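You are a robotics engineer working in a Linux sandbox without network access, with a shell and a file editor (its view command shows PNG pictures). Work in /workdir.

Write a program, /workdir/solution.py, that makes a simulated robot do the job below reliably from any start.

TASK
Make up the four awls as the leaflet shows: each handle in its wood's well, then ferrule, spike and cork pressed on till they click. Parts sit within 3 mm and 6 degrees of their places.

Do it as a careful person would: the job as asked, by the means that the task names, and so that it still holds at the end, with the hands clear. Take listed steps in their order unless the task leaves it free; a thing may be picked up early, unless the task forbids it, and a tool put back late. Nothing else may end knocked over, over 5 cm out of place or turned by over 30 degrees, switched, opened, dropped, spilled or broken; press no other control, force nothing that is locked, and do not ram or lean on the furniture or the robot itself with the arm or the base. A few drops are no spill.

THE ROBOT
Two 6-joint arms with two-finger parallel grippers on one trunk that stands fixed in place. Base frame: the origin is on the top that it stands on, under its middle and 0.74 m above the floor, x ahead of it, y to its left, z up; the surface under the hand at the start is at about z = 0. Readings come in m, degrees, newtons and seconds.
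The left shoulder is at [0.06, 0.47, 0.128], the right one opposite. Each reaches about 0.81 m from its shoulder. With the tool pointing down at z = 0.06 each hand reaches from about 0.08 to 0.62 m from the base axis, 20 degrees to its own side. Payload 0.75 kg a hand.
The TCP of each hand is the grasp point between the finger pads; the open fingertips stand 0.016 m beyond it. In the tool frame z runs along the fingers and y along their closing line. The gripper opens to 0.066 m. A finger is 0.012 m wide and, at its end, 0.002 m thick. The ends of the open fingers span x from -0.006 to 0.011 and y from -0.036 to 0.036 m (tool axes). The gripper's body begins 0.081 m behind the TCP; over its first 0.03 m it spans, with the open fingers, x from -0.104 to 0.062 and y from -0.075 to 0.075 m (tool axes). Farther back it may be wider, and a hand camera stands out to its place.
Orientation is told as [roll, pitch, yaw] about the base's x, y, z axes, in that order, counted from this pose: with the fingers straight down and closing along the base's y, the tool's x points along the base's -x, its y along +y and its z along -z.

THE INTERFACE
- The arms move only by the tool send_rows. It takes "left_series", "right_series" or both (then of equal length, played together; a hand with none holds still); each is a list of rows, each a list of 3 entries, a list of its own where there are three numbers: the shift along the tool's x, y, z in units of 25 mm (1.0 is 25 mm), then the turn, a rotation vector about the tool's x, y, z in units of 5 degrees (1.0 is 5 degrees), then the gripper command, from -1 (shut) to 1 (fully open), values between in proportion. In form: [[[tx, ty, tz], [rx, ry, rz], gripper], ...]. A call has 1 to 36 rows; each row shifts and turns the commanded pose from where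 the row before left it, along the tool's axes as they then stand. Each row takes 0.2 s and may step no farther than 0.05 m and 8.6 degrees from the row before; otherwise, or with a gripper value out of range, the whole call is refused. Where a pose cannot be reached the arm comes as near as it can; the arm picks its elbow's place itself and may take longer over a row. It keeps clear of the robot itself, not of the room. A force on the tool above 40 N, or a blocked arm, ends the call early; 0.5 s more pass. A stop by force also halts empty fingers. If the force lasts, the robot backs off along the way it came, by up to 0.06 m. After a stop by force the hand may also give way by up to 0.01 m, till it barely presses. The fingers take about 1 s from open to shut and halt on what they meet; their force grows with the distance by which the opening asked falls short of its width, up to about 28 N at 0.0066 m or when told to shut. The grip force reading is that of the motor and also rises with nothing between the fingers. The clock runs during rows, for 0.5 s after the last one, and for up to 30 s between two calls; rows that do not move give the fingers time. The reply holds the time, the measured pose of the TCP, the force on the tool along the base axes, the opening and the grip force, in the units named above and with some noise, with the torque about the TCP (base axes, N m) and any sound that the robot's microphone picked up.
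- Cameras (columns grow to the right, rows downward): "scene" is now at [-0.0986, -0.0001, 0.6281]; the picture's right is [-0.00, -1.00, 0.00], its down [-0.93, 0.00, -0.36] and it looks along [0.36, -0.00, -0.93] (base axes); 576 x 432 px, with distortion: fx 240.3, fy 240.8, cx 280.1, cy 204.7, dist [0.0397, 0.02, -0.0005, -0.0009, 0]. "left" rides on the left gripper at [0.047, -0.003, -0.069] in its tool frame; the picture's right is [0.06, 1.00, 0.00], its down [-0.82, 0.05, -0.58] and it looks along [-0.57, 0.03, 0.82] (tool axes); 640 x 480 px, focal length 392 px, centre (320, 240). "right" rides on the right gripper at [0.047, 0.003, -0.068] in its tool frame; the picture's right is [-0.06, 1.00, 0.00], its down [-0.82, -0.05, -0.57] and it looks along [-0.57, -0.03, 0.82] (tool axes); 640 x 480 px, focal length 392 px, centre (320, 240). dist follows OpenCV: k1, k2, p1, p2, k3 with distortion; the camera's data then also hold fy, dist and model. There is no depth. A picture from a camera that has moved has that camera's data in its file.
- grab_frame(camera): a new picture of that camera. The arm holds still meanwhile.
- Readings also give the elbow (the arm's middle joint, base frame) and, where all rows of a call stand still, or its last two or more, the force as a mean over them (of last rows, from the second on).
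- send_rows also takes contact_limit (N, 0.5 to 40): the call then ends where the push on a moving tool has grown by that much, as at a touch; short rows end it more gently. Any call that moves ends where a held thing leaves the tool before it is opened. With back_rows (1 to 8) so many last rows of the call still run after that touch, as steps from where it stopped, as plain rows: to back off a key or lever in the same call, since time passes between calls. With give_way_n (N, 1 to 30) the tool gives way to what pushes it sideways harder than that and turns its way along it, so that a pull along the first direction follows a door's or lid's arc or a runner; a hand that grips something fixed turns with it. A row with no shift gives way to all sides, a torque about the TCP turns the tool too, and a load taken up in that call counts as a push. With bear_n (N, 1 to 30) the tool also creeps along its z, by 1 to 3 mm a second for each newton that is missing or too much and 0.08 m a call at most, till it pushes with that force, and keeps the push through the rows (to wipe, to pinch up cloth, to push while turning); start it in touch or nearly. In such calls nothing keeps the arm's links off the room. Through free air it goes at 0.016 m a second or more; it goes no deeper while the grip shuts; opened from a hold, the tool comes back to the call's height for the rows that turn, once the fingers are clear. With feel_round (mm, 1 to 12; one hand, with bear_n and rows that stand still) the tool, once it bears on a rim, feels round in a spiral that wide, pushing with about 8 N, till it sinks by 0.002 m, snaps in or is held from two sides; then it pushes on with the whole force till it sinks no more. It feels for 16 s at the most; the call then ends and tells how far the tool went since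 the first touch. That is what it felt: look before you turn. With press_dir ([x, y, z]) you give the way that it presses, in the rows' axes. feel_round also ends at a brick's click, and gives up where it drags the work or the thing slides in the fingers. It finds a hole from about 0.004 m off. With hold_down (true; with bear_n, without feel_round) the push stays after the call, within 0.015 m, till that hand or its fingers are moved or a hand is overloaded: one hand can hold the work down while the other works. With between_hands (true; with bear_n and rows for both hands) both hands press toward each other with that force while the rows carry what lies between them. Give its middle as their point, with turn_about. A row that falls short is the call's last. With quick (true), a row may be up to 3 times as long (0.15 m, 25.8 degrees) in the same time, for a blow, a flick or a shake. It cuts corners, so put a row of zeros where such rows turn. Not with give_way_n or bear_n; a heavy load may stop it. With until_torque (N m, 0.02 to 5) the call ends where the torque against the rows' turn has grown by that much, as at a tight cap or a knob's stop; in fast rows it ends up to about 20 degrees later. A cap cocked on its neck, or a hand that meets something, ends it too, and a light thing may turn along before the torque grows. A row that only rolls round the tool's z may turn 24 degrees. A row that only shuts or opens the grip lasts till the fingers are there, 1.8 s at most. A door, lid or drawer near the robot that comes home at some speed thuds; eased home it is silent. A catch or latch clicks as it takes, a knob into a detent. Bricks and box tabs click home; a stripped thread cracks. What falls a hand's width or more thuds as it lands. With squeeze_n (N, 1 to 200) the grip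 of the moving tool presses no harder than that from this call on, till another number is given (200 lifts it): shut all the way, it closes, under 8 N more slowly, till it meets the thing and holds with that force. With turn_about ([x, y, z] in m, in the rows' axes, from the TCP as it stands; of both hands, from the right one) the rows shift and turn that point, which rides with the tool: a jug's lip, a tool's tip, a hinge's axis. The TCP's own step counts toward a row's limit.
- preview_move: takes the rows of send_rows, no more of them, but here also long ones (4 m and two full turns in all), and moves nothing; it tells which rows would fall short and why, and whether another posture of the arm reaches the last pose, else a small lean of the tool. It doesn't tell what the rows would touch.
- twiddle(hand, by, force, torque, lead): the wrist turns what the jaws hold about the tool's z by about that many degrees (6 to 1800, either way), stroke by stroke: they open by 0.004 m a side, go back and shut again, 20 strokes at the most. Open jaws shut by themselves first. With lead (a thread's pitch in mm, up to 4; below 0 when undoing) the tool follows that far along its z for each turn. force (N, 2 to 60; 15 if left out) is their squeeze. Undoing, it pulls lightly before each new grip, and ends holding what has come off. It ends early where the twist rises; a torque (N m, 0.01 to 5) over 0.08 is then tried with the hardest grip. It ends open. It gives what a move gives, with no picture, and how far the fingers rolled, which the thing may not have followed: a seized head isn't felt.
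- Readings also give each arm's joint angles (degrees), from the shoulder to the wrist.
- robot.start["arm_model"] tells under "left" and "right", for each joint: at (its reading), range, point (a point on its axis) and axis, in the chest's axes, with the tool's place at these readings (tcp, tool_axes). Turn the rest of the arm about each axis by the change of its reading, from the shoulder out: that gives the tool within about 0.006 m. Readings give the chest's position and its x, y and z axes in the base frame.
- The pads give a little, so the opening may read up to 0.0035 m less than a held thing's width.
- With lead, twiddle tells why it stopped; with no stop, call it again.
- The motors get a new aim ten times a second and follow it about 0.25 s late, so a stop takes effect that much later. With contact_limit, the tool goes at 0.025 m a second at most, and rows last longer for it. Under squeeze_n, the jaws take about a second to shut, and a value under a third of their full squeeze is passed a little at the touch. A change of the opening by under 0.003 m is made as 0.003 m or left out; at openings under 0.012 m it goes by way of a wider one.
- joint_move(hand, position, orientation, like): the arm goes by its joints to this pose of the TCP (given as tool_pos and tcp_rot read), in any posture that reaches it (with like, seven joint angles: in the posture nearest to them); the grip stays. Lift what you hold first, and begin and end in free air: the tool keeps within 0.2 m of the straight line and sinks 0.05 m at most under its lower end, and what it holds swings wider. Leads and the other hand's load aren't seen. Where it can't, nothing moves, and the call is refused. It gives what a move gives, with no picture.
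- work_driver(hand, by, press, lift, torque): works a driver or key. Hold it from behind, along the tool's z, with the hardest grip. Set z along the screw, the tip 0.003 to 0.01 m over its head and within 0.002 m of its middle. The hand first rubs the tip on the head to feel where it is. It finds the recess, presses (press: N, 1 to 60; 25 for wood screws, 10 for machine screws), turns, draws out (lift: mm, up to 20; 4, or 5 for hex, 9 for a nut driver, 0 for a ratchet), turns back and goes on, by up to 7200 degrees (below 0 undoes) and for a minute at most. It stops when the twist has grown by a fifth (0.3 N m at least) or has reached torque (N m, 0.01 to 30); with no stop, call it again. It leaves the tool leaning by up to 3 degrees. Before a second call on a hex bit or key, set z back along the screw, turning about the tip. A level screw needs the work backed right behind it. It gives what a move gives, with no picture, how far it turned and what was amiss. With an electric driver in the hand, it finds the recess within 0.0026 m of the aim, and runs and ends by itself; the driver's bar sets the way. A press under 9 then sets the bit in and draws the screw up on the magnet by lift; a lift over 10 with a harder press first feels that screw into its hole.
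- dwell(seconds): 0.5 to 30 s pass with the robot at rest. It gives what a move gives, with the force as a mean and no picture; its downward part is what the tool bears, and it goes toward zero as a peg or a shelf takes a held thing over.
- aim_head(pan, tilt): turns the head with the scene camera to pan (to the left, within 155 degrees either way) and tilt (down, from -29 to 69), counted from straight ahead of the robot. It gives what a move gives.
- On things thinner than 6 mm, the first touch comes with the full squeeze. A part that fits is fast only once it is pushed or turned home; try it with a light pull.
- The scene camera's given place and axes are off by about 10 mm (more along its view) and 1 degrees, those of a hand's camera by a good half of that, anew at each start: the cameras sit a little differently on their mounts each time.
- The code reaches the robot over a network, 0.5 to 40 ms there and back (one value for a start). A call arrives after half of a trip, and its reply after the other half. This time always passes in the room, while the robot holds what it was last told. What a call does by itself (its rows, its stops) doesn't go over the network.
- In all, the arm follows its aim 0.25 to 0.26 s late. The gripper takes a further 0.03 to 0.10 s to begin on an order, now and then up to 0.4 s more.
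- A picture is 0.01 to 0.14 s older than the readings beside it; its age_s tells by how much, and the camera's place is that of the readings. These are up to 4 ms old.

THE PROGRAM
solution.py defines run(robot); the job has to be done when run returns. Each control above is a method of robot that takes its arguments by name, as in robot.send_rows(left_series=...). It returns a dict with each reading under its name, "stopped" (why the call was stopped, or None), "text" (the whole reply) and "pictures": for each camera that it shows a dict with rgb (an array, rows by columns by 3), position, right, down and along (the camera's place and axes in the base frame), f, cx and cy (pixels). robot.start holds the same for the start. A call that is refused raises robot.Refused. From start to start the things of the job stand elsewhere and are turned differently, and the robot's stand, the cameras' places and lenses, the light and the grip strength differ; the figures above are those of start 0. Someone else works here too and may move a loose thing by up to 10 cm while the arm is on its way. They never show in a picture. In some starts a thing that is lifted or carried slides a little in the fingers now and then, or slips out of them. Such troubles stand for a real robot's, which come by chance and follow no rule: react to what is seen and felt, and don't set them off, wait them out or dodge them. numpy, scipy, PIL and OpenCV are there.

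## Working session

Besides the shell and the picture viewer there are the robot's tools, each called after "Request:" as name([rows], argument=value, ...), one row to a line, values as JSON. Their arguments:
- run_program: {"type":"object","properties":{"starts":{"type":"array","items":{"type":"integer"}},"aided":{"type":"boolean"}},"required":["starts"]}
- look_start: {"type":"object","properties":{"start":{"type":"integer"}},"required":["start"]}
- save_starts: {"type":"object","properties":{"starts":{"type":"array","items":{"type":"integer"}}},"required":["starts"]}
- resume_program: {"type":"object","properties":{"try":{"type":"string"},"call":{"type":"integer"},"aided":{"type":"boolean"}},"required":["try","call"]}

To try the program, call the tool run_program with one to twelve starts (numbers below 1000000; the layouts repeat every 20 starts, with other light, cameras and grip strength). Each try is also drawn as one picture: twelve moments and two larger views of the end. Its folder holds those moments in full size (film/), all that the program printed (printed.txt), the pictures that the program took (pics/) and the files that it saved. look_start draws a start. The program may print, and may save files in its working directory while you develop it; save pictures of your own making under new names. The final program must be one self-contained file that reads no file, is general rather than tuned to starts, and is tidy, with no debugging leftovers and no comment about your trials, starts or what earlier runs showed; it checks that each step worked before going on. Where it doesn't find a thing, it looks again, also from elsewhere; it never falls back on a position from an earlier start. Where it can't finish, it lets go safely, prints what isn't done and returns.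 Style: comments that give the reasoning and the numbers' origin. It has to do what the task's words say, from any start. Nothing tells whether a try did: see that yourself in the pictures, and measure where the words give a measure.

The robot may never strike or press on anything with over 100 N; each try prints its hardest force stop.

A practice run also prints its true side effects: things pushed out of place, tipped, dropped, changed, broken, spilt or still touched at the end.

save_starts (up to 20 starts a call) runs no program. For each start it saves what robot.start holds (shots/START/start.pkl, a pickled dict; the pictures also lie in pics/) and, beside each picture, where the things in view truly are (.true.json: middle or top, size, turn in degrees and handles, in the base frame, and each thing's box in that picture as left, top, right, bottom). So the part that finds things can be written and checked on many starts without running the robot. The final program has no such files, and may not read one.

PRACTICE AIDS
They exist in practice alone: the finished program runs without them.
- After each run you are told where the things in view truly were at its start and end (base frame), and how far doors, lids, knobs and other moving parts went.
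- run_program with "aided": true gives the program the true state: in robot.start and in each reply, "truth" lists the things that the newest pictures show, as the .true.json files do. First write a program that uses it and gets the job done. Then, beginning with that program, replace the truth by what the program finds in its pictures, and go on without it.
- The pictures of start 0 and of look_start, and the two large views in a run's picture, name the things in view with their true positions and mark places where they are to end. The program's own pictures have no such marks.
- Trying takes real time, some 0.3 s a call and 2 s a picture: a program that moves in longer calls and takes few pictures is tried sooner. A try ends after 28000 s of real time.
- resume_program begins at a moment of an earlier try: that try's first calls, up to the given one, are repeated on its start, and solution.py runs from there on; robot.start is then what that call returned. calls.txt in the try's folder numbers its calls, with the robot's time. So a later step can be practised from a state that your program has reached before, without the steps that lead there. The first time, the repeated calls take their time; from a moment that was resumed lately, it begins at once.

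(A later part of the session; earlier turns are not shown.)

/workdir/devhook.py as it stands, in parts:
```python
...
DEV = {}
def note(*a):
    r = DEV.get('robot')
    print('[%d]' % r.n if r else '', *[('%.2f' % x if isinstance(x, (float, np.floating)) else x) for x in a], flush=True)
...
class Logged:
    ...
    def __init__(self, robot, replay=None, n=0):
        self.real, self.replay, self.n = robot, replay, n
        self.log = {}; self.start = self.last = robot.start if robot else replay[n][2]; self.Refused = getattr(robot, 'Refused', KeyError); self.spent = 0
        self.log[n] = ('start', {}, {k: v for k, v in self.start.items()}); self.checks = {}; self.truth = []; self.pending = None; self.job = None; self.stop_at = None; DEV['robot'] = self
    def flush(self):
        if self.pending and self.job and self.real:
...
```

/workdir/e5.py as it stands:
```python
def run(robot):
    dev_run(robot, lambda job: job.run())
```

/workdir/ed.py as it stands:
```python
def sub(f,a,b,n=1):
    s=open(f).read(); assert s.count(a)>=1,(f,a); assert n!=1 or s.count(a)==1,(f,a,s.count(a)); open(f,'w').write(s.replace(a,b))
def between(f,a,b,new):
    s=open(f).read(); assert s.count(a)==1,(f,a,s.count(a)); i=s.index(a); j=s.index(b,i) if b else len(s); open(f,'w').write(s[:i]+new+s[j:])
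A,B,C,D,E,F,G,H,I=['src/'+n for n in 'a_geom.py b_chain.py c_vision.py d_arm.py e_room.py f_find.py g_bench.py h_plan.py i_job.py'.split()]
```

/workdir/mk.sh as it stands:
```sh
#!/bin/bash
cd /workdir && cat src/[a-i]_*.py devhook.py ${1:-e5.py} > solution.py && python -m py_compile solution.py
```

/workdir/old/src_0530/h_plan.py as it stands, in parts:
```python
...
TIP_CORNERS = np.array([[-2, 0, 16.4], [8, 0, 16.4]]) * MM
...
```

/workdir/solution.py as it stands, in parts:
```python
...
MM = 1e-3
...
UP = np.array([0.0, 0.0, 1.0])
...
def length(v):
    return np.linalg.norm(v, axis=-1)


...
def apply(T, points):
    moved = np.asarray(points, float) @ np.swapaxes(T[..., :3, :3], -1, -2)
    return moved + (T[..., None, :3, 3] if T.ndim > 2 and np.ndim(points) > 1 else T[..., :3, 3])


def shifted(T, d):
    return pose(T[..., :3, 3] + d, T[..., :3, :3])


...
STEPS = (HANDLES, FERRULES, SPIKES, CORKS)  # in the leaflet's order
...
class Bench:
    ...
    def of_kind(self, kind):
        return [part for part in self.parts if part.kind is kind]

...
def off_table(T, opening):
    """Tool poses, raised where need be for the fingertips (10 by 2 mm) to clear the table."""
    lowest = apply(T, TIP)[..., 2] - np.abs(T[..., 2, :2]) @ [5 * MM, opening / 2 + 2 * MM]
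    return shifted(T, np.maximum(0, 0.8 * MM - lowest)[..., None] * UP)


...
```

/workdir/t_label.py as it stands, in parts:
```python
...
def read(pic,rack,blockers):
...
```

Request:
run_program(starts=[1,0], aided=true)

```text
start 1: the program ran to its end; ended at 111 s after 56 calls; force stops 0; side effects: none; picture: runs/032_start1/film.png
truly, at the start (base frame, m): blackwood handle middle [0.303, 0.178, 0.04], turned 8.0 degrees; boxwood handle middle [0.272, 0.427, 0.04], turned 12.0 degrees; padauk handle middle [0.345, 0.424, 0.04], turned -37.0 degrees; purpleheart handle middle [0.249, 0.162, 0.04], turned -71.0 degrees; brass ferrule middle [0.198, 0.368, 0.007], turned 109.0 degrees; steel spike middle [0.504, -0.147, 0.052], turned 105.0 degrees; cork guard middle [0.179, -0.186, 0.008], turned 81.0 degrees; brass ferrule middle [0.21, 0.243, 0.007], turned -88.0 degrees; steel spike middle [0.515, -0.186, 0.052], turned 105.0 degrees; cork guard middle [0.232, -0.266, 0.008], turned -30.0 degrees; brass ferrule middle [0.407, 0.339, 0.007], turned -90.0 degrees; steel spike middle [0.525, -0.225, 0.052], turned 105.0 degrees; cork guard middle [0.35, -0.106, 0.008], turned -110.0 degrees; brass ferrule middle [0.177, 0.284, 0.007], turned -147.0 degrees; steel spike middle [0.536, -0.263, 0.052], turned 105.0 degrees; cork guard middle [0.274, -0.109, 0.008], turned -7.0 degrees
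truly, at the end (base frame, m): blackwood handle middle [0.303, 0.178, 0.04], turned 8.0 degrees; boxwood handle middle [0.272, 0.427, 0.04], turned 12.0 degrees; padauk handle middle [0.345, 0.424, 0.04], turned -37.0 degrees; purpleheart handle middle [0.249, 0.162, 0.04], turned -71.0 degrees; brass ferrule middle [0.198, 0.368, 0.007], turned 109.0 degrees; steel spike middle [0.504, -0.147, 0.052], turned 105.0 degrees; cork guard middle [0.179, -0.186, 0.008], turned 81.0 degrees; brass ferrule middle [0.21, 0.243, 0.007], turned -88.0 degrees; steel spike middle [0.515, -0.186, 0.052], turned 105.0 degrees; cork guard middle [0.232, -0.266, 0.008], turned -30.0 degrees; brass ferrule middle [0.407, 0.339, 0.007], turned -90.0 degrees; steel spike middle [0.525, -0.225, 0.052], turned 105.0 degrees; cork guard middle [0.35, -0.106, 0.008], turned -110.0 degrees; brass ferrule middle [0.177, 0.284, 0.007], turned -147.0 degrees; steel spike middle [0.536, -0.263, 0.052], turned 105.0 degrees; cork guard middle [0.274, -0.109, 0.008], turned -7.0 degrees

start 0: the program ran to its end; ended at 123 s after 58 calls; force stops 0; side effects: none; picture: runs/032_start0/film.png
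truly, at the start (base frame, m): blackwood handle middle [0.153, 0.104, 0.04], turned 146.0 degrees; boxwood handle middle [0.339, 0.286, 0.04], turned 69.0 degrees; padauk handle middle [0.1, 0.201, 0.04], turned -155.0 degrees; purpleheart handle middle [0.224, 0.299, 0.04], turned 80.0 degrees; brass ferrule middle [0.456, 0.331, 0.007], turned -29.0 degrees; steel spike middle [0.394, -0.154, 0.052], turned 87.0 degrees; cork guard middle [0.25, -0.162, 0.008], turned -45.0 degrees; brass ferrule middle [0.187, 0.167, 0.007], turned -120.0 degrees; steel spike middle [0.392, -0.194, 0.052], turned 87.0 degrees; cork guard middle [0.385, -0.344, 0.008], turned 2.0 degrees; brass ferrule middle [0.223, 0.214, 0.007], turned -41.0 degrees; steel spike middle [0.39, -0.234, 0.052], turned 87.0 degrees; cork guard middle [0.088, -0.091, 0.008], turned -7.0 degrees; brass ferrule middle [0.253, -0.239, 0.007], turned 32.0 degrees; steel spike middle [0.389, -0.274, 0.052], turned 87.0 degrees; cork guard middle [0.187, 0.014, 0.008], turned 167.0 degrees
truly, at the end (base frame, m): blackwood handle middle [0.153, 0.104, 0.04], turned 146.0 degrees; boxwood handle middle [0.339, 0.286, 0.04], turned 69.0 degrees; padauk handle middle [0.1, 0.201, 0.04], turned -155.0 degrees; purpleheart handle middle [0.224, 0.299, 0.04], turned 80.0 degrees; brass ferrule middle [0.456, 0.331, 0.007], turned -29.0 degrees; steel spike middle [0.394, -0.154, 0.052], turned 87.0 degrees; cork guard middle [0.25, -0.162, 0.008], turned -45.0 degrees; brass ferrule middle [0.187, 0.167, 0.007], turned -120.0 degrees; steel spike middle [0.392, -0.194, 0.052], turned 87.0 degrees; cork guard middle [0.385, -0.344, 0.008], turned 2.0 degrees; brass ferrule middle [0.223, 0.214, 0.007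], turned -41.0 degrees; steel spike middle [0.39, -0.234, 0.052], turned 87.0 degrees; cork guard middle [0.088, -0.091, 0.008], turned -7.0 degrees; brass ferrule middle [0.253, -0.239, 0.007], turned 32.0 degrees; steel spike middle [0.389, -0.274, 0.052], turned 87.0 degrees; cork guard middle [0.187, 0.014, 0.008], turned 167.0 degrees
```

```bash
cd /workdir; tail -16 runs/032_start1/printed.txt | cut -c1-200
```

```text
                         ~~~~~~~~~~~~^^^^^^
  File "solution.py", line 2102, in _adv
    self.robot.check(); return _advance(self, kind, early)
                               ~~~~~~~~^^^^^^^^^^^^^^^^^^^
  File "solution.py", line 1967, in advance
    self.take(plan.arm, plan.part, plan.T)
    ~~~~~~~~~^^^^^^^^^^^^^^^^^^^^^^^^^^^^^
  File "solution.py", line 1803, in take
    self.approach(arm, part, T, kind.opening)
    ~~~~~~~~~~~~~^^^^^^^^^^^^^^^^^^^^^^^^^^^^
  File "solution.py", line 1783, in approach
    T = shifted(moved, UP * max(0, 0.8 * MM - apply(moved, TIP_CORNERS)[:, 2].min()))
                                                           ^^^^^^^^^^^
NameError: name 'TIP_CORNERS' is not defined
spent 62 of 73 s, cpu 12, calls 56, t 111
                                                                                                                                                                                                        
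```

```bash
cd /workdir; cat > p11.py <<'EOF'
from ed import *
sub(I,"T = shifted(moved, UP * max(0, 0.8 * MM - apply(moved, TIP_CORNERS)[:, 2].min()))","T = off_table(moved, opening)")
sub('devhook.py',"        self.pending = None\n    def check","""            for t in self.truth if self.checks else []:
                k = [k for k in STEPS if k.name in t['name']]; key = (t['name'], *np.round(t['centre'], 2))
                if k and key not in DEV.setdefault('odd', []) and min([length(p.middle - t['centre']) for p in b.of_kind(k[0])], default=1) > 0.022:
                    DEV['odd'].append(key); note('TRUTH unmodelled', t['name'], np.array(t['centre']) * 1e3, t['tilt'])
        self.pending = None\n    def check""")
EOF
python p11.py; cat > lint.py <<'EOF'
import ast,builtins,sys,symtable
src=open(sys.argv[1] if len(sys.argv)>1 else 'solution.py').read(); top=symtable.symtable(src,'s','exec'); g={s.get_name() for s in top.get_symbols() if s.is_assigned() or s.is_imported() or s.is_namespace()}
used=set()
def walk(t):
    for s in t.get_symbols():
        if s.is_referenced() and (s.is_global() or t is top):
            used.add(s.get_name())
            if s.get_name() not in g and not hasattr(builtins,s.get_name()): print('undefined',s.get_name(),t.get_name())
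    for c in t.get_children(): walk(c)
walk(top); print('unused',sorted(g-used))
tree=ast.parse(src); attrs={n.attr for n in ast.walk(tree) if isinstance(n,ast.Attribute) and isinstance(n.ctx,ast.Load)}
print('unused methods',[f.name for c in ast.walk(tree) if isinstance(c,ast.ClassDef) for f in c.body if isinstance(f,ast.FunctionDef) and f.name not in attrs and f.name[:2]!='__'])
defs={f.name for f in ast.walk(tree) if isinstance(f,ast.FunctionDef)}|{n.attr for n in ast.walk(tree) if isinstance(n,ast.Attribute) and isinstance(n.ctx,ast.Store)}|{n.id for n in ast.walk(tree) if isinstance(n,ast.Name)}
print('odd attrs',sorted({n.attr for n in ast.walk(tree) if isinstance(n,ast.Attribute) and n.attr not in defs and ast.unparse(n.value).split('.')[-1] in ('self','bench','planner','room','arm','part','kind','stop','plan')}))
EOF
./mk.sh e5.py; python lint.py
```

```text
unused ['BOX_EDGES', 'base64', 'os', 'run']
unused methods ['persistent_id', 'persistent_load']
odd attrs []
```

Request:
run_program(starts=[1,0], aided=true)

```text
start 1: the program ran to its end; ended at 1521 s after 826 calls; force stops 1, the hardest at 41 N; side effects: none; picture: runs/033_start1/film.png
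truly, at the start (base frame, m): blackwood handle middle [0.303, 0.178, 0.04], turned 8.0 degrees; boxwood handle middle [0.272, 0.427, 0.04], turned 12.0 degrees; padauk handle middle [0.345, 0.424, 0.04], turned -37.0 degrees; purpleheart handle middle [0.249, 0.162, 0.04], turned -71.0 degrees; brass ferrule middle [0.198, 0.368, 0.007], turned 109.0 degrees; steel spike middle [0.504, -0.147, 0.052], turned 105.0 degrees; cork guard middle [0.179, -0.186, 0.008], turned 81.0 degrees; brass ferrule middle [0.21, 0.243, 0.007], turned -88.0 degrees; steel spike middle [0.515, -0.186, 0.052], turned 105.0 degrees; cork guard middle [0.232, -0.266, 0.008], turned -30.0 degrees; brass ferrule middle [0.407, 0.339, 0.007], turned -90.0 degrees; steel spike middle [0.525, -0.225, 0.052], turned 105.0 degrees; cork guard middle [0.35, -0.106, 0.008], turned -110.0 degrees; brass ferrule middle [0.177, 0.284, 0.007], turned -147.0 degrees; steel spike middle [0.536, -0.263, 0.052], turned 105.0 degrees; cork guard middle [0.274, -0.109, 0.008], turned -7.0 degrees
truly, at the end (base frame, m): blackwood handle middle [0.368, 0.186, 0.05], turned 22.0 degrees; boxwood handle middle [0.368, 0.122, 0.05], turned -27.0 degrees; padauk handle middle [0.368, 0.058, 0.05], turned -83.0 degrees; purpleheart handle middle [0.368, -0.006, 0.05], turned -68.0 degrees; brass ferrule middle [0.368, 0.186, 0.083], turned 112.0 degrees; steel spike middle [0.368, 0.186, 0.112], turned -111.0 degrees; cork guard middle [0.368, 0.186, 0.153], turned -110.0 degrees; brass ferrule middle [0.368, 0.122, 0.083], turned -74.0 degrees; steel spike middle [0.368, -0.006, 0.112], turned 120.0 degrees; cork guard middle [0.368, 0.058, 0.153], turned -85.0 degrees; brass ferrule middle [0.368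, -0.006, 0.083], turned -128.0 degrees; steel spike middle [0.368, 0.058, 0.112], turned 99.0 degrees; cork guard middle [0.368, -0.006, 0.153], turned -24.0 degrees; brass ferrule middle [0.368, 0.058, 0.083], turned -140.0 degrees; steel spike middle [0.368, 0.122, 0.112], turned 113.0 degrees; cork guard middle [0.368, 0.122, 0.154], turned -30.0 degrees

start 0: the program ran to its end; ended at 1225 s after 602 calls; force stops 0; side effects: none; picture: runs/033_start0/film.png
truly, at the start (base frame, m): blackwood handle middle [0.153, 0.104, 0.04], turned 146.0 degrees; boxwood handle middle [0.339, 0.286, 0.04], turned 69.0 degrees; padauk handle middle [0.1, 0.201, 0.04], turned -155.0 degrees; purpleheart handle middle [0.224, 0.299, 0.04], turned 80.0 degrees; brass ferrule middle [0.456, 0.331, 0.007], turned -29.0 degrees; steel spike middle [0.394, -0.154, 0.052], turned 87.0 degrees; cork guard middle [0.25, -0.162, 0.008], turned -45.0 degrees; brass ferrule middle [0.187, 0.167, 0.007], turned -120.0 degrees; steel spike middle [0.392, -0.194, 0.052], turned 87.0 degrees; cork guard middle [0.385, -0.344, 0.008], turned 2.0 degrees; brass ferrule middle [0.223, 0.214, 0.007], turned -41.0 degrees; steel spike middle [0.39, -0.234, 0.052], turned 87.0 degrees; cork guard middle [0.088, -0.091, 0.008], turned -7.0 degrees; brass ferrule middle [0.253, -0.239, 0.007], turned 32.0 degrees; steel spike middle [0.389, -0.274, 0.052], turned 87.0 degrees; cork guard middle [0.187, 0.014, 0.008], turned 167.0 degrees
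truly, at the end (base frame, m): blackwood handle middle [0.318, 0.136, 0.05], turned -143.0 degrees; boxwood handle middle [0.318, 0.072, 0.05], turned 35.0 degrees; padauk handle middle [0.318, 0.008, 0.05], turned -90.0 degrees; purpleheart handle middle [0.318, -0.056, 0.05], turned 67.0 degrees; brass ferrule middle [0.318, 0.136, 0.083], turned 171.0 degrees; steel spike middle [0.318, -0.056, 0.112], turned 81.0 degrees; cork guard middle [0.318, -0.056, 0.153], turned -28.0 degrees; brass ferrule middle [0.318, 0.008, 0.083], turned -119.0 degrees; steel spike middle [0.318, 0.008, 0.112], turned 78.0 degrees; cork guard middle [0.318, 0.136, 0.153], turned -72.0 degrees; brass ferrule middle [0.318, 0.072, 0.083], turned -30.0 degrees; steel spike middle [0.318, 0.072, 0.112], turned 112.0 degrees; cork guard middle [0.318, 0.008, 0.153], turned -77.0 degrees; brass ferrule middle [0.318, -0.056, 0.083], turned 32.0 degrees; cork guard middle [0.386, 0.021, 0.008], turned 60.0 degrees; star knob middle [0.28, -0.57, 0.012], turned 90.0 degrees
```

```bash
cd /workdir && wc -l src/*.py devhook.py e5.py && cat mk.sh && cat e5.py && ls runs | tail -5
```

```text
   102 src/a_geom.py
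    41 src/b_chain.py
   409 src/c_vision.py
   248 src/d_arm.py
   130 src/e_room.py
   269 src/f_find.py
   302 src/g_bench.py
   246 src/h_plan.py
   288 src/i_job.py
    84 devhook.py
     2 e5.py
  2121 total
#!/bin/bash
cd /workdir && cat src/[a-i]_*.py devhook.py ${1:-e5.py} > solution.py && python -m py_compile solution.py
def run(robot):
    dev_run(robot, lambda job: job.run())
031_start16
032_start0
032_start1
033_start0
033_start1
```

```bash
cd /workdir && cat src/a_*.py src/b_*.py src/c_*.py
```

```text
from collections import namedtuple
from contextlib import contextmanager
from itertools import permutations, product

import cv2
import numpy as np
from scipy.ndimage import gaussian_filter1d
from scipy.optimize import linear_sum_assignment
from scipy.spatial import ConvexHull
from scipy.spatial.distance import cdist
from scipy.spatial.transform import Rotation

MM = 1e-3
DEG = np.pi / 180
UP = np.array([0.0, 0.0, 1.0])
Y, Z = 1, 2


class Setback(Exception):
    """A step did not go as meant; the caller looks again and tries anew."""


# ---------------------------------------------------------------- poses (4 x 4 matrices, or stacks of them)

def length(v):
    return np.linalg.norm(v, axis=-1)


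def unit(v):
    return v / (length(v)[..., None] + 1e-12)


def turn(rotvec):
    return Rotation.from_rotvec(rotvec).as_matrix()


def about(axis, angle):
    """Turns about the y or z axis."""
    R = np.zeros(np.shape(angle) + (3, 3))
    i, j = (axis + 1) % 3, (axis + 2) % 3
    R[..., axis, axis] = 1
    R[..., i, i] = R[..., j, j] = np.cos(angle)
    R[..., j, i], R[..., i, j] = np.sin(angle), -np.sin(angle)
    return R


def pose(p=(0, 0, 0), R=np.eye(3)):
    T = np.zeros(np.broadcast_shapes(np.shape(p)[:-1], R.shape[:-2]) + (4, 4))
    T[..., :3, :3], T[..., :3, 3], T[..., 3, 3] = R, p, 1
    return T


def inverse(T):
    back = np.swapaxes(T[..., :3, :3], -1, -2)
    return pose(-(back @ T[..., :3, 3:])[..., 0], back)


def apply(T, points):
    moved = np.asarray(points, float) @ np.swapaxes(T[..., :3, :3], -1, -2)
    return moved + (T[..., None, :3, 3] if T.ndim > 2 and np.ndim(points) > 1 else T[..., :3, 3])


def shifted(T, d):
    return pose(T[..., :3, 3] + d, T[..., :3, :3])


def nudged(T, twist):
    """T shifted by twist[:3] and turned about its own origin by twist[3:]."""
    return pose(T[:3, 3] + twist[:3], turn(twist[3:]) @ T[:3, :3])


def twist_to(A, B):
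    """The twist with nudged(A, twist) == B."""
    return np.r_[B[:3, 3] - A[:3, 3], Rotation.from_matrix(B[:3, :3] @ A[:3, :3].T).as_rotvec()]


def angle_between(a, b):
    return np.arctan2(length(np.cross(a, b)), np.sum(a * b, -1))


def rotation_onto(a, b):
    """The least turn that takes the direction a to b."""
    return turn(unit(np.cross(a, b)) * angle_between(a, b))


def nearest_rotation(M):
    u, _, vt = np.linalg.svd(M)
    return u @ vt


def heading(azimuth):
    return about(Z, azimuth)[..., 0]


def azimuth_of(v):
    return np.arctan2(v[..., 1], v[..., 0])


def attitude(azimuth, lean):
    """Tool axes with a level closing line. The camera looks toward the azimuth; a positive lean
    swings the fingers that way too, so that the camera hangs under the hand."""
    return about(Z, azimuth) @ about(Y, np.pi - np.asarray(lean))


# ---------------------------------------------------------------- kinematics

class Chain:
    """One arm, with the lengths of the robot's own model. Its angles are: the bearing of the arm,
    the upper arm's tilt from upright, the elbow's bend, and the wrist's roll, pitch and roll."""

    def __init__(self, model, chest):
        shoulder, elbow, wrist, tcp = np.array([*np.array(model["point"])[[1, 3, 5]], model["tcp"]]) + chest
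        self.shoulder = shoulder
        self.upper, self.fore, self.hand = length(elbow - shoulder), length(wrist - elbow), length(tcp - wrist)

    def frames(self, q):
        """The frames that follow each joint, and the places of the elbow and the wrist."""
        frames = [about(Z, q[..., 0])]
        for k, axis in enumerate((Y, Y, Z, Y, Z), 1):
            frames.append(frames[-1] @ about(axis, q[..., k]))
        elbow = self.shoulder + self.upper * frames[1][..., 2]
        return frames, elbow, elbow + self.fore * frames[2][..., 2]

    def forward(self, q):
        frames, _, wrist = self.frames(q)
        return pose(wrist + self.hand * frames[5][..., 2], frames[5])

    def jacobian(self, q, point):
        """The shift of a point that rides with the tool, and the tool's turn, per joint angle."""
        frames, elbow, wrist = self.frames(q)
        axes = np.array([frame[:, axis] for frame, axis in zip(frames, (Z, Y, Y, Z, Y, Z))])
        places = np.array([self.shoulder, self.shoulder, elbow, wrist, wrist, wrist])
        return np.vstack([np.cross(axes, point - places).T, axes.T])

    def solve(self, T):
        """The angles for a tool pose, elbow up and wrist pitched down. Out of reach, the elbow is straight."""
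        to_wrist = T[..., :3, 3] - self.hand * T[..., :3, 2] - self.shoulder
        bend = np.arccos(np.clip((length(to_wrist) ** 2 - self.upper ** 2 - self.fore ** 2) / (2 * self.upper * self.fore), -1, 1))
        tilt = angle_between(to_wrist, UP) - np.arctan2(self.fore * np.sin(bend), self.upper + self.fore * np.cos(bend))
        bearing = azimuth_of(to_wrist)
        R = np.swapaxes(about(Z, bearing) @ about(Y, tilt + bend), -1, -2) @ T[..., :3, :3]
        return np.stack([bearing, tilt, bend, azimuth_of(R[..., 2]), np.arccos(np.clip(R[..., 2, 2], -1, 1)),
                         np.arctan2(R[..., 2, 1], -R[..., 2, 0])], -1)


# ---------------------------------------------------------------- shapes

def segment(a, b, count, lo=0.05, hi=0.95):
    """Points along a line, and its direction at each."""
    a, b = np.array(a, float), np.array(b, float)
    return a + np.linspace(lo, hi, count)[:, None] * (b - a), np.tile(unit(b - a), (count, 1))


def circle(centre, radius, count):
    a = (np.arange(count) + 0.5) * 2 * np.pi / count
    return centre + radius * np.c_[np.cos(a), np.sin(a), 0 * a], np.c_[-np.sin(a), np.cos(a), 0 * a]


class Convex:
    """A convex solid that can hide things and be run into."""

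    def __init__(self, corners):
        self.corners = np.asarray(corners, float)
        self.planes = np.unique(ConvexHull(corners).equations.round(7), axis=0)

    def distance(self, points):
        """Exact before a face, too small off an edge, and so on the safe side."""
        return (self.planes[:, :3] @ points.reshape(-1, 3).T + self.planes[:, 3:]).max(0).reshape(points.shape[:-1])

    def hides(self, eye, points):
        start = self.planes[:, :3] @ eye + self.planes[:, 3]
        rate = (points - eye) @ self.planes[:, :3].T
        t = -start / np.where(np.abs(rate) < 1e-12, 1e-12, rate)
        enter = np.where(rate < 0, t, 0).max(1)
        return np.maximum(enter, 0) < np.minimum(np.where(rate >= 0, t, 1).min(1), 0.995)


class Turned:
    """A part that is round about its z. The profile lists (radius, z) in mm from the middle of
    the foot outward, up and back in; a third entry marks a sharp edge that shows as a line."""

    def __init__(self, profile):
        self.profile = np.array([p[:2] for p in profile]) * MM
        self.sharp = [i for i, p in enumerate(profile) if len(p) > 2]
        self.radius, self.height = self.profile.max(0)
        step = np.roll(self.profile, -1, 0) - self.profile
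        self.normals = unit(np.c_[step[:, 1], -step[:, 0]])
        self.spacing = 0.9 * MM if self.radius < 10 * MM else 1.3 * MM
        at, normal = [], []
        for i, length in enumerate(np.linalg.norm(step, axis=1)):
            if self.normals[i, 0] > 0.05:
                count = max(1, round(length / self.spacing))
                at += [self.profile[i] + step[i] * (k + 0.5) / count for k in range(count)]
                normal += [self.normals[i]] * count
        self.flank, self.flank_normals = np.array(at), np.array(normal)
        rings = np.array([circle([0, 0, z], r, 14)[0] for r, z in self.profile])
        self.pieces = [np.vstack(rings[i:i + 2]) for i in np.flatnonzero(self.normals[:, 0] > 0.05)]
        # The section as a picture, 0.1 mm a cell, for testing lines of sight.
        self.section = np.zeros((int(self.height * 1e4) + 4, int(self.radius * 1e4) + 4), np.uint8)
        cv2.fillPoly(self.section, [np.round(self.profile * 1e4 + [0, 1]).astype(np.int32)], 1)
        self.section = cv2.erode(self.section, np.ones((3, 3), np.uint8))

    def outline(self, eye):
        """Edge points as seen from the eye: places, normals of their planes of sight (outward),
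        and the colour step expected across them (none: anything may lie behind)."""
        reach, bearing = np.hypot(eye[0], eye[1]), np.arctan2(eye[1], eye[0])
        (r, z), (nr, nz) = self.flank.T, self.flank_normals.T
        cos = (r - nz * (eye[2] - z) / nr) / reach
        points, normals = [], []
        for side in (1, -1):
            a = bearing + side * np.arccos(np.clip(cos, -1, 1))
            points.append(np.c_[r * np.cos(a), r * np.sin(a), z][np.abs(cos) < 1])
            normals.append(np.c_[nr * np.cos(a), nr * np.sin(a), nz][np.abs(cos) < 1])
        for i, (r, z) in enumerate(self.profile):
            if r < 0.5 * MM:
                continue
            ring, along = circle([0, 0, z], r, max(12, int(2 * np.pi * r / self.spacing)))
            faces = [np.c_[ring[:, :2] / r * n[0], np.full(len(ring), n[1])] for n in self.normals[[i - 1, i]]]
            seen = [((eye - ring) * n).sum(1) > 0 for n in faces]
            keep = seen[0] | seen[1] if i in self.sharp else seen[0] ^ seen[1]
            normal = unit(np.cross(ring - eye, along))
            normal *= np.sign((normal * (faces[0] + faces[1])).sum(1))[:, None]
            points.append(ring[keep])
            normals.append(normal[keep])
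        points, normals = np.vstack(points), np.vstack(normals)
        keep = ~self.hides(eye, points + 0.15 * MM * normals)
        return points[keep], normals[keep], np.zeros((keep.sum(), 3))

    def hides(self, eye, points):
        ray = points - eye
        flat = (ray[:, :2] ** 2).sum(1) + 1e-12
        nearest = -(ray[:, :2] @ eye[:2]) / flat
        half = np.sqrt(np.maximum(self.radius ** 2 - eye[:2] @ eye[:2] + nearest ** 2 * flat, 0) / flat)
        ends = np.sort((np.array([0, self.height]) - eye[2]) / (ray[:, 2:] + 1e-12), axis=1)
        lo = np.maximum(np.maximum(nearest - half, ends[:, 0]), 0)
        hi = np.minimum(np.minimum(nearest + half, ends[:, 1]), 0.996)
        near = np.flatnonzero(hi > lo)
        t = lo[near, None] + (hi - lo)[near, None] * np.linspace(0, 1, 40)
        x = eye + t[..., None] * ray[near, None]
        row = np.clip(np.round(x[..., 2] * 1e4 + 1).astype(int), 0, self.section.shape[0] - 1)
        col = np.clip(np.round(np.hypot(x[..., 0], x[..., 1]) * 1e4).astype(int), 0, self.section.shape[1] - 1)
        hidden = np.zeros(len(points), bool)
        hidden[near] = self.section[row, col].any(1)
        return hidden


class Compound:
    """A shape made of convex solids."""

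    def __init__(self, solids):
        self.solids, self.pieces = solids, [solid.corners for solid in solids]

    def hides(self, eye, points):
        return np.any([solid.hides(eye, points) for solid in self.solids], axis=0)


class Edged(Compound):
    """A shape with fixed edges. Each runs so that, seen from outside, the colour step given with
    it (red, green, blue) is met on crossing it from left to right."""

    def __init__(self, edges, solids):
        super().__init__(solids)
        self.points, self.along = (np.vstack([e[0][k] for e in edges]) for k in (0, 1))
        self.steps = np.vstack([np.tile(unit(np.array(e[1], float)), (len(e[0][0]), 1)) for e in edges])

    def outline(self, eye):
        return self.points, unit(np.cross(self.points - eye, self.along)), self.steps


def box_corners(lo, hi):
    return np.array([[x, y, z] for x in (lo[0], hi[0]) for y in (lo[1], hi[1]) for z in (lo[2], hi[2])])


def rectangle(lo, hi, z, spacing):
    corners = [(lo[0], lo[1], z), (hi[0], lo[1], z), (hi[0], hi[1], z), (lo[0], hi[1], z)]
    return [segment(a, b, max(3, int(np.linalg.norm(np.subtract(a, b)) / spacing)), 0.08, 0.92)
            for a, b in zip(corners, corners[1:] + corners[:1])]


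# The rack, measured in pictures. Its origin is on its top, in the middle of the row of wells; x
# points away from the labels.
RACK_HEIGHT = 0.0322
RACK_LO, RACK_HI = np.array([-0.046, -0.1446]), np.array([0.0295, 0.1446])
WELLS = np.array([[0, y, 0] for y in (0.096, 0.032, -0.032, -0.096)])
LABEL_AT, LABEL_HALF = np.array([-0.034, 0]), np.array([0.00653, 0.02903])


def rack_shape():
    edges = [(side, (-1, -0.3, 0)) for side in rectangle(RACK_LO, RACK_HI, 0, 0.005)[:3]]
    for well in WELLS:
        middle = well[:2] + LABEL_AT
        edges += [(side, (0, -0.3, -1)) for side in rectangle(middle - LABEL_HALF, middle + LABEL_HALF, 0.0002, 0.003)]
        edges.append((circle(well, 0.01875, 32), (1, 1, 0.5)))
    return Edged(edges, [Convex(box_corners([*RACK_LO, -RACK_HEIGHT], [*RACK_HI, -0.0005]))])


def finger_shape(opening):
    """Both fingers in the tool's frame. The corners (mm, y from the pad) were triangulated in the
    hand cameras' pictures: the fingers meet at their tips and spread behind them."""
    near, far, outer = (9.0, 0.04, 16.1), (-0.9, -0.11, 15.8), (9.0, 1.57, 16.1)
    far_back, outer_back = (-18.1, 4.74, -31.0), (15.8, 16.5, -18.0)
    tip = [near, far, outer, (-0.9, 1.6, 15.8), (-25, 6.7, -50), (-25, 28, -50), (22.2, 6.7, -50), (22.2, 30.5, -50)]
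    root = box_corners((-27, 8, -81), (24, 45, -42))
    edges, solids = [], []
    for side in (1, -1):
        def place(p):
            return ((np.array(p) + [-1.0, 0, 0.4]) * MM + [0, opening / 2, 0]) * [1, side, 1]
        for a, b, count, lo, hi in ((near, far, 10, 0.1, 0.9), (far, far_back, 30, 0.03, 1), (outer_back, outer, 30, 0, 0.97)):
            points, along = segment(place(a), place(b), count, lo, hi)
            edges.append(((points, along * side), (1, 1, 1)))
        solids += [Convex(place(tip)), Convex(place(root))]
    return Edged(edges, solids)


RACK = rack_shape()

# The loose block that the spikes stand in, and the leaflet's folded card, measured like the rack.
# The block's origin is under its middle; the leaflet's is in the middle of its front foot.
BLOCK_HALF, BLOCK_HEIGHT = np.array([0.025, 0.08]), 0.028
BLOCK_HOLES = np.array([[0, y, 0.006] for y in (0.06, 0.02, -0.02, -0.06)])
BLOCK = Edged([(side, (-1, -0.3, 0)) for side in rectangle(-BLOCK_HALF, BLOCK_HALF, BLOCK_HEIGHT, 0.003)],
              [Convex(box_corners([*-BLOCK_HALF, 0], [*BLOCK_HALF, BLOCK_HEIGHT - 0.0005]))])
LEAFLET = Edged([(segment(a, b, count), (-1, 0, 0)) for a, b, count in (((0.02, 0.2, 0.062), (0, 0.2, 0.007), 20),
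                                                                        ((0, 0.2, 0.007), (0, -0.2, 0.007), 50),
                                                                        ((0, -0.2, 0.007), (0.02, -0.2, 0.062), 20))],
                [Convex([(x, y, z) for x, z in ((-0.006, 0), (0.0965, 0.28), (0.2, 0)) for y in (-0.22, 0.22)])])
# The window behind the leaflet, and the neighbours' leaflets to either side. The origin is under the
# leaflet's front foot, in line with the rack.
WALLS = Compound([Convex(box_corners(*ends)) for ends in (((0.21, -1, -0.1), (0.6, 1, 1)), ((-0.1, 0.7, 0), (0.3, 1, 0.3)),
                                                          ((-0.1, -1, 0), (0.3, -0.7, 0.3)))])

# The parts' profiles were fitted to their outlines in close pictures.
HANDLE = Turned([(0, 0), (12.5, 0), (15.7, 1.6), (16.9, 6), (17, 20), (17, 29), (16.4, 34), (12.8, 44), (10, 53),
                 (10.2, 57), (11.4, 62), (11.1, 64), (10.6, 66), (6.25, 66), (6.25, 79), (5.5, 80), (3.5, 80),
                 (2.65, 79, "sharp"), (2.65, 56), (0, 56)])
FERRULE = Turned([(7.1, 0), (8.05, 0), (8.42, 0.3), (8.42, 13.7), (8.05, 14), (7.1, 14), (6.7, 13.5), (6.6, 0.5)])
SPIKE = Turned([(0, 0), (2, 0), (2.5, 0.5), (2.5, 66), (1.9, 78), (0.4, 92), (0, 92)])
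CORK = Turned([(0, 15), (2.7, 15), (2.7, 1.2), (3.8, 0, "sharp"), (8.1, 0, "sharp"), (8.7, 1.2), (7.5, 22.7), (6.7, 24), (0, 24)])


# ---------------------------------------------------------------- pictures and fitting

class Body:
    """A shape at a pose. With a parent, the pose is in the parent's frame and rides along."""

    def __init__(self, shape, T, parent=None):
        self.shape, self.T, self.parent = shape, T, parent

    @property
    def world(self):
        return self.T if self.parent is None else self.parent.world @ self.T

    @world.setter
    def world(self, T):
        self.T = T if self.parent is None else inverse(self.parent.world) @ T

    def rides_on(self, other):
        return self is other or (self.parent is not None and self.parent.rides_on(other))

    def hides(self, eye, points):
        back = inverse(self.world)
        return self.shape.hides(apply(back, eye), apply(back, points))


def camera_pose(shot):
    return pose(shot["position"], nearest_rotation(np.transpose([shot["right"], shot["down"], shot["along"]])))


class Picture:
    """A picture, freed of lens distortion, and the body that is its camera."""

    def __init__(self, shot, camera):
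        self.camera, self.f = camera, shot["f"]
        self.centre = np.array([shot["cx"], shot["cy"]]) - 0.5  # pixel middles have whole numbers
        rgb = np.ascontiguousarray(shot["rgb"])
        if "dist" in shot:
            lens, plain = (np.array([[self.f, 0, self.centre[0]], [0, fy, self.centre[1]], [0, 0, 1]])
                           for fy in (shot["fy"], self.f))
            rgb = cv2.undistort(rgb, lens, np.asarray(shot["dist"], float), None, plain)
        self.rgb = rgb.astype(np.float32)
        self.size = np.array(rgb.shape[1::-1])

    @property
    def eye(self):
        return self.camera.world[:3, 3]

    def project(self, points):
        """Pixels and depths of points in the world."""
        x = apply(inverse(self.camera.world), points)
        return x[..., :2] / np.maximum(x[..., 2:], 1e-3) * self.f + self.centre, x[..., 2]

    def rays(self, pixels):
        xy = (np.asarray(pixels, float) - self.centre) / self.f
        return np.concatenate([xy, np.ones_like(xy[..., :1])], -1) @ self.camera.world[:3, :3].T

    def on_level(self, pixels, z):
        rays = self.rays(pixels)
        return self.eye + rays * (z - self.eye[2]) / rays[..., 2:]

    def inside(self, pixels, border=4):
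        return ((pixels > border) & (pixels < self.size - 1 - border)).all(-1)

    def sample(self, pixels, image=None):
        pixels = pixels.astype(np.float32)
        return cv2.remap(self.rgb if image is None else image, pixels[..., 0], pixels[..., 1],
                         cv2.INTER_LINEAR, borderMode=cv2.BORDER_REPLICATE)

    def silhouette(self, shape, T, corner, size):
        """A mask of the shape at this pose, in a window of the picture."""
        mask = np.zeros(size[::-1], np.uint8)
        for piece in shape.pieces:
            pixels = np.round((self.project(apply(T, piece))[0] - corner) * 16).astype(np.int32)
            cv2.fillConvexPoly(mask, cv2.convexHull(pixels), 1, shift=4)
        return mask

    def outline(self, body, blockers):
        """The body's edge points in view: world places, pixels, normals in the picture, the pixels
        that each moves along its normal for a shift in the world, and the colour steps."""
        T = body.world
        points, normals, steps = body.shape.outline(apply(inverse(T), self.eye))
        points, normals = apply(T, points), normals @ T[:3, :3].T
        pixels, depth = self.project(points)
        keep = self.inside(pixels) & (depth > 0.02)
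        for other in blockers:
            if other is not body and keep.any():
                # An edge within 2 pixels of something nearer is as good as hidden.
                aside = normals[keep] * (2 * depth[keep, None] / self.f)
                keep[keep] = ~(other.hides(self.eye, points[keep] + aside) | other.hides(self.eye, points[keep] - aside))
        flat = (normals @ self.camera.world[:3, :3])[:, :2]
        gain = normals * (self.f / (np.maximum(depth, 1e-3) * (np.linalg.norm(flat, axis=1) + 1e-9)))[:, None]
        return points[keep], pixels[keep], unit(flat)[keep], gain[keep], steps[keep]

    def edges(self, pixels, normals, steps, reach):
        """How far along each normal the edge lies, and its contrast against the local brightness."""
        s = np.arange(-2 * round(reach) - 5, 2 * round(reach) + 6) / 2
        line = pixels[:, None] + s[:, None] * normals[:, None]
        along = np.c_[-normals[:, 1], normals[:, 0]][:, None]
        cut = sum(self.sample(line + k * along) for k in (-1, 0, 1)) / 3
        slope = 2 * gaussian_filter1d(cut, 1.4, axis=1, order=1)
        known = steps.any(1)[:, None]
        rise = np.where(known, np.einsum("nkc,nc->nk", slope, steps), np.linalg.norm(slope, axis=2))
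        contrast = rise / (gaussian_filter1d(cut.mean(2), 4, axis=1) + 20)
        peak = (rise[:, 4:-4] >= rise[:, 3:-5]) & (rise[:, 4:-4] > rise[:, 5:-3])
        # Beyond a clear contrast, nearness counts for more than strength.
        merit = np.where(peak, np.tanh(contrast[:, 4:-4] / 0.12), 0) * np.exp(-0.5 * (s[4:-4] / (0.8 * reach)) ** 2)
        k, i = merit.argmax(1) + 4, np.arange(len(pixels))
        a, b, c = rise[i, k - 1], rise[i, k], rise[i, k + 1]
        offset = s[k] + 0.5 * np.clip(0.5 * (a - c) / np.minimum(a - 2 * b + c, -1e-6), -1, 1)
        return offset, np.where(merit.max(1) > 0, contrast[i, k], 0)

    def gradients(self, blur):
        smooth = np.log(cv2.GaussianBlur(self.rgb, (0, 0), blur) + 20)
        return np.stack([cv2.Sobel(smooth, cv2.CV_32F, *d) / 8 for d in ((1, 0), (0, 1))], 2) * blur

    def search(self, body, blockers, reach, variants=(None,), blur=1.5):
        """Slides the body's outline over the picture, for each of some poses of it. Returns the
        best score (0 to 1) and the world pose that goes with it."""
        field, kept, best = self.gradients(blur), body.T, (-1.0, body.world)
        stride = max(1, int(blur))
        grid = np.arange(-(int(reach) // stride), int(reach) // stride + 1) * stride
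        shifts = np.stack(np.meshgrid(grid, grid), -1).reshape(-1, 2)
        for variant in variants:
            if variant is not None:
                body.world = variant
            points, pixels, normals, _, steps = self.outline(body, blockers)
            if len(points) >= 12:
                pick = np.linspace(0, len(points) - 1, min(len(points), 120)).astype(int)
                at = np.clip(np.round(pixels[pick]).astype(int) + shifts[:, None], 0, self.size - 1)
                slope = field[at[..., 1], at[..., 0]]
                nx, ny = normals[pick].T[:, :, None].astype(np.float32)
                across = slope[..., 0, :] * nx + slope[..., 1, :] * ny
                if steps.any():
                    rise = (across * steps[pick].astype(np.float32)).sum(2)
                else:
                    lengthwise = slope[..., 1, :] * nx - slope[..., 0, :] * ny
                    rise = np.linalg.norm(across, axis=2) - np.linalg.norm(lengthwise, axis=2)
                score = np.tanh(rise / 0.08).mean(1) * (1 - 0.15 * (shifts ** 2).sum(1) / (reach ** 2 + 1))
                if score.max() > best[0]:
                    middle, depth = self.project(points.mean(0))
                    moved = (self.rays(middle + shifts[score.argmax()]) - self.rays(middle)) * depth
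                    best = score.max(), shifted(body.world, moved)
            body.T = kept
        return best


def carry(offset):
    """Turns a twist about one point into the same motion about a point that lies offset from it."""
    A = np.eye(6)
    A[:3, 3:] = np.cross(np.eye(3), offset).T
    return A


def spread(shift, tilt, axes=np.eye(3), pivot=np.zeros(3)):
    """Inverse covariance of a body's twist, from standard deviations (mm, degrees) along these axes
    that hold for a pivot, given as an offset from the body's origin."""
    info = np.zeros((6, 6))
    info[:3, :3] = axes @ np.diag(1 / (np.broadcast_to(shift, 3) * MM) ** 2) @ axes.T
    info[3:, 3:] = axes @ np.diag(1 / (np.broadcast_to(tilt, 3) * DEG) ** 2) @ axes.T
    return carry(pivot).T @ info @ carry(pivot)


# Of an outline's points: the share and the number that lie on an edge, and how exactly (0 to 1).
Quality = namedtuple("Quality", "share count closeness")


def fit(views, free, blockers, reaches=(6, 4, 3, 2, 2)):
    """Moves bodies until their outlines lie on the edges in the pictures.

    views: (picture, body) pairs. free: (body, expected world pose, inverse covariance) for each
    body that may move, hands included. Returns the quality of each view, and the covariance of all the twists."""
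    bodies = [body for body, _, _ in free]
    expected = [T if body.parent is None else inverse(body.parent.world) @ T for body, T, _ in free]
    size = 6 * len(free)
    swell = np.zeros(len(views))  # blur and gloss make an outline look a little fat or thin
    for reach in reaches:
        prior = np.diag(np.r_[np.zeros(size), np.full(len(views), 1 / 0.2 ** 2)])
        pull = np.r_[np.zeros(size), -swell]
        for k, (body, _, info) in enumerate(free):
            prior[6 * k:6 * k + 6, 6 * k:6 * k + 6] = info
            goal = expected[k] if body.parent is None else body.parent.world @ expected[k]
            pull[6 * k:6 * k + 6] = twist_to(body.world, goal)
        rows, misses, weights, quality = [np.zeros((0, len(pull)))], [[]], [[]], []
        for v, (picture, body) in enumerate(views):
            points, pixels, normals, gain, steps = picture.outline(body, blockers)
            if len(points) < 6:
                quality.append(Quality(0.0, 0, 0.0))
                continue
            miss, contrast = picture.edges(pixels + swell[v] * normals, normals, steps, reach)
            J = np.zeros((len(points), len(pull)))
            J[:, size + v] = 1
            for k, mover in enumerate(bodies):
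                sign = int(body.rides_on(mover)) - int(picture.camera.rides_on(mover))
                if sign:
                    J[:, 6 * k:6 * k + 6] = sign * np.c_[gain, np.cross(points - mover.world[:3, 3], gain)]
            found = (contrast > 0.025) & (np.abs(miss) < 1.0)
            quality.append(Quality(found.mean(), found.sum(), (found * np.exp(-(miss / 0.7) ** 2)).mean()))
            rows.append(J)
            misses.append(miss)
            # Neighbouring points err alike, so a view counts as some 50 of 0.35 pixel at most.
            weights.append(np.clip((contrast - 0.015) / 0.05, 0, 1) * min(1, 50 / len(points)) / 0.35 ** 2)
        J, miss, weight = np.vstack(rows), np.concatenate(misses), np.concatenate(weights)
        step = np.zeros(len(pull))
        for width in reach * np.array([1.0, 0.6, 0.4, 0.25, 0.25]):
            w = weight / (1 + ((miss - J @ step) / width) ** 2) ** 2
            normal = prior + J.T @ (J * w[:, None])
            step = np.linalg.solve(normal, prior @ pull + J.T @ (w * miss))
        moved = [nudged(body.world, step[6 * k:6 * k + 6]) for k, body in enumerate(bodies)]
        moved = [T if body.parent is None else inverse(body.parent.world) @ T for body, T in zip(bodies, moved)]
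        for body, T in zip(bodies, moved):
            body.T = T
        swell += step[size:]
    return quality, np.linalg.inv(normal)[:size, :size]
```

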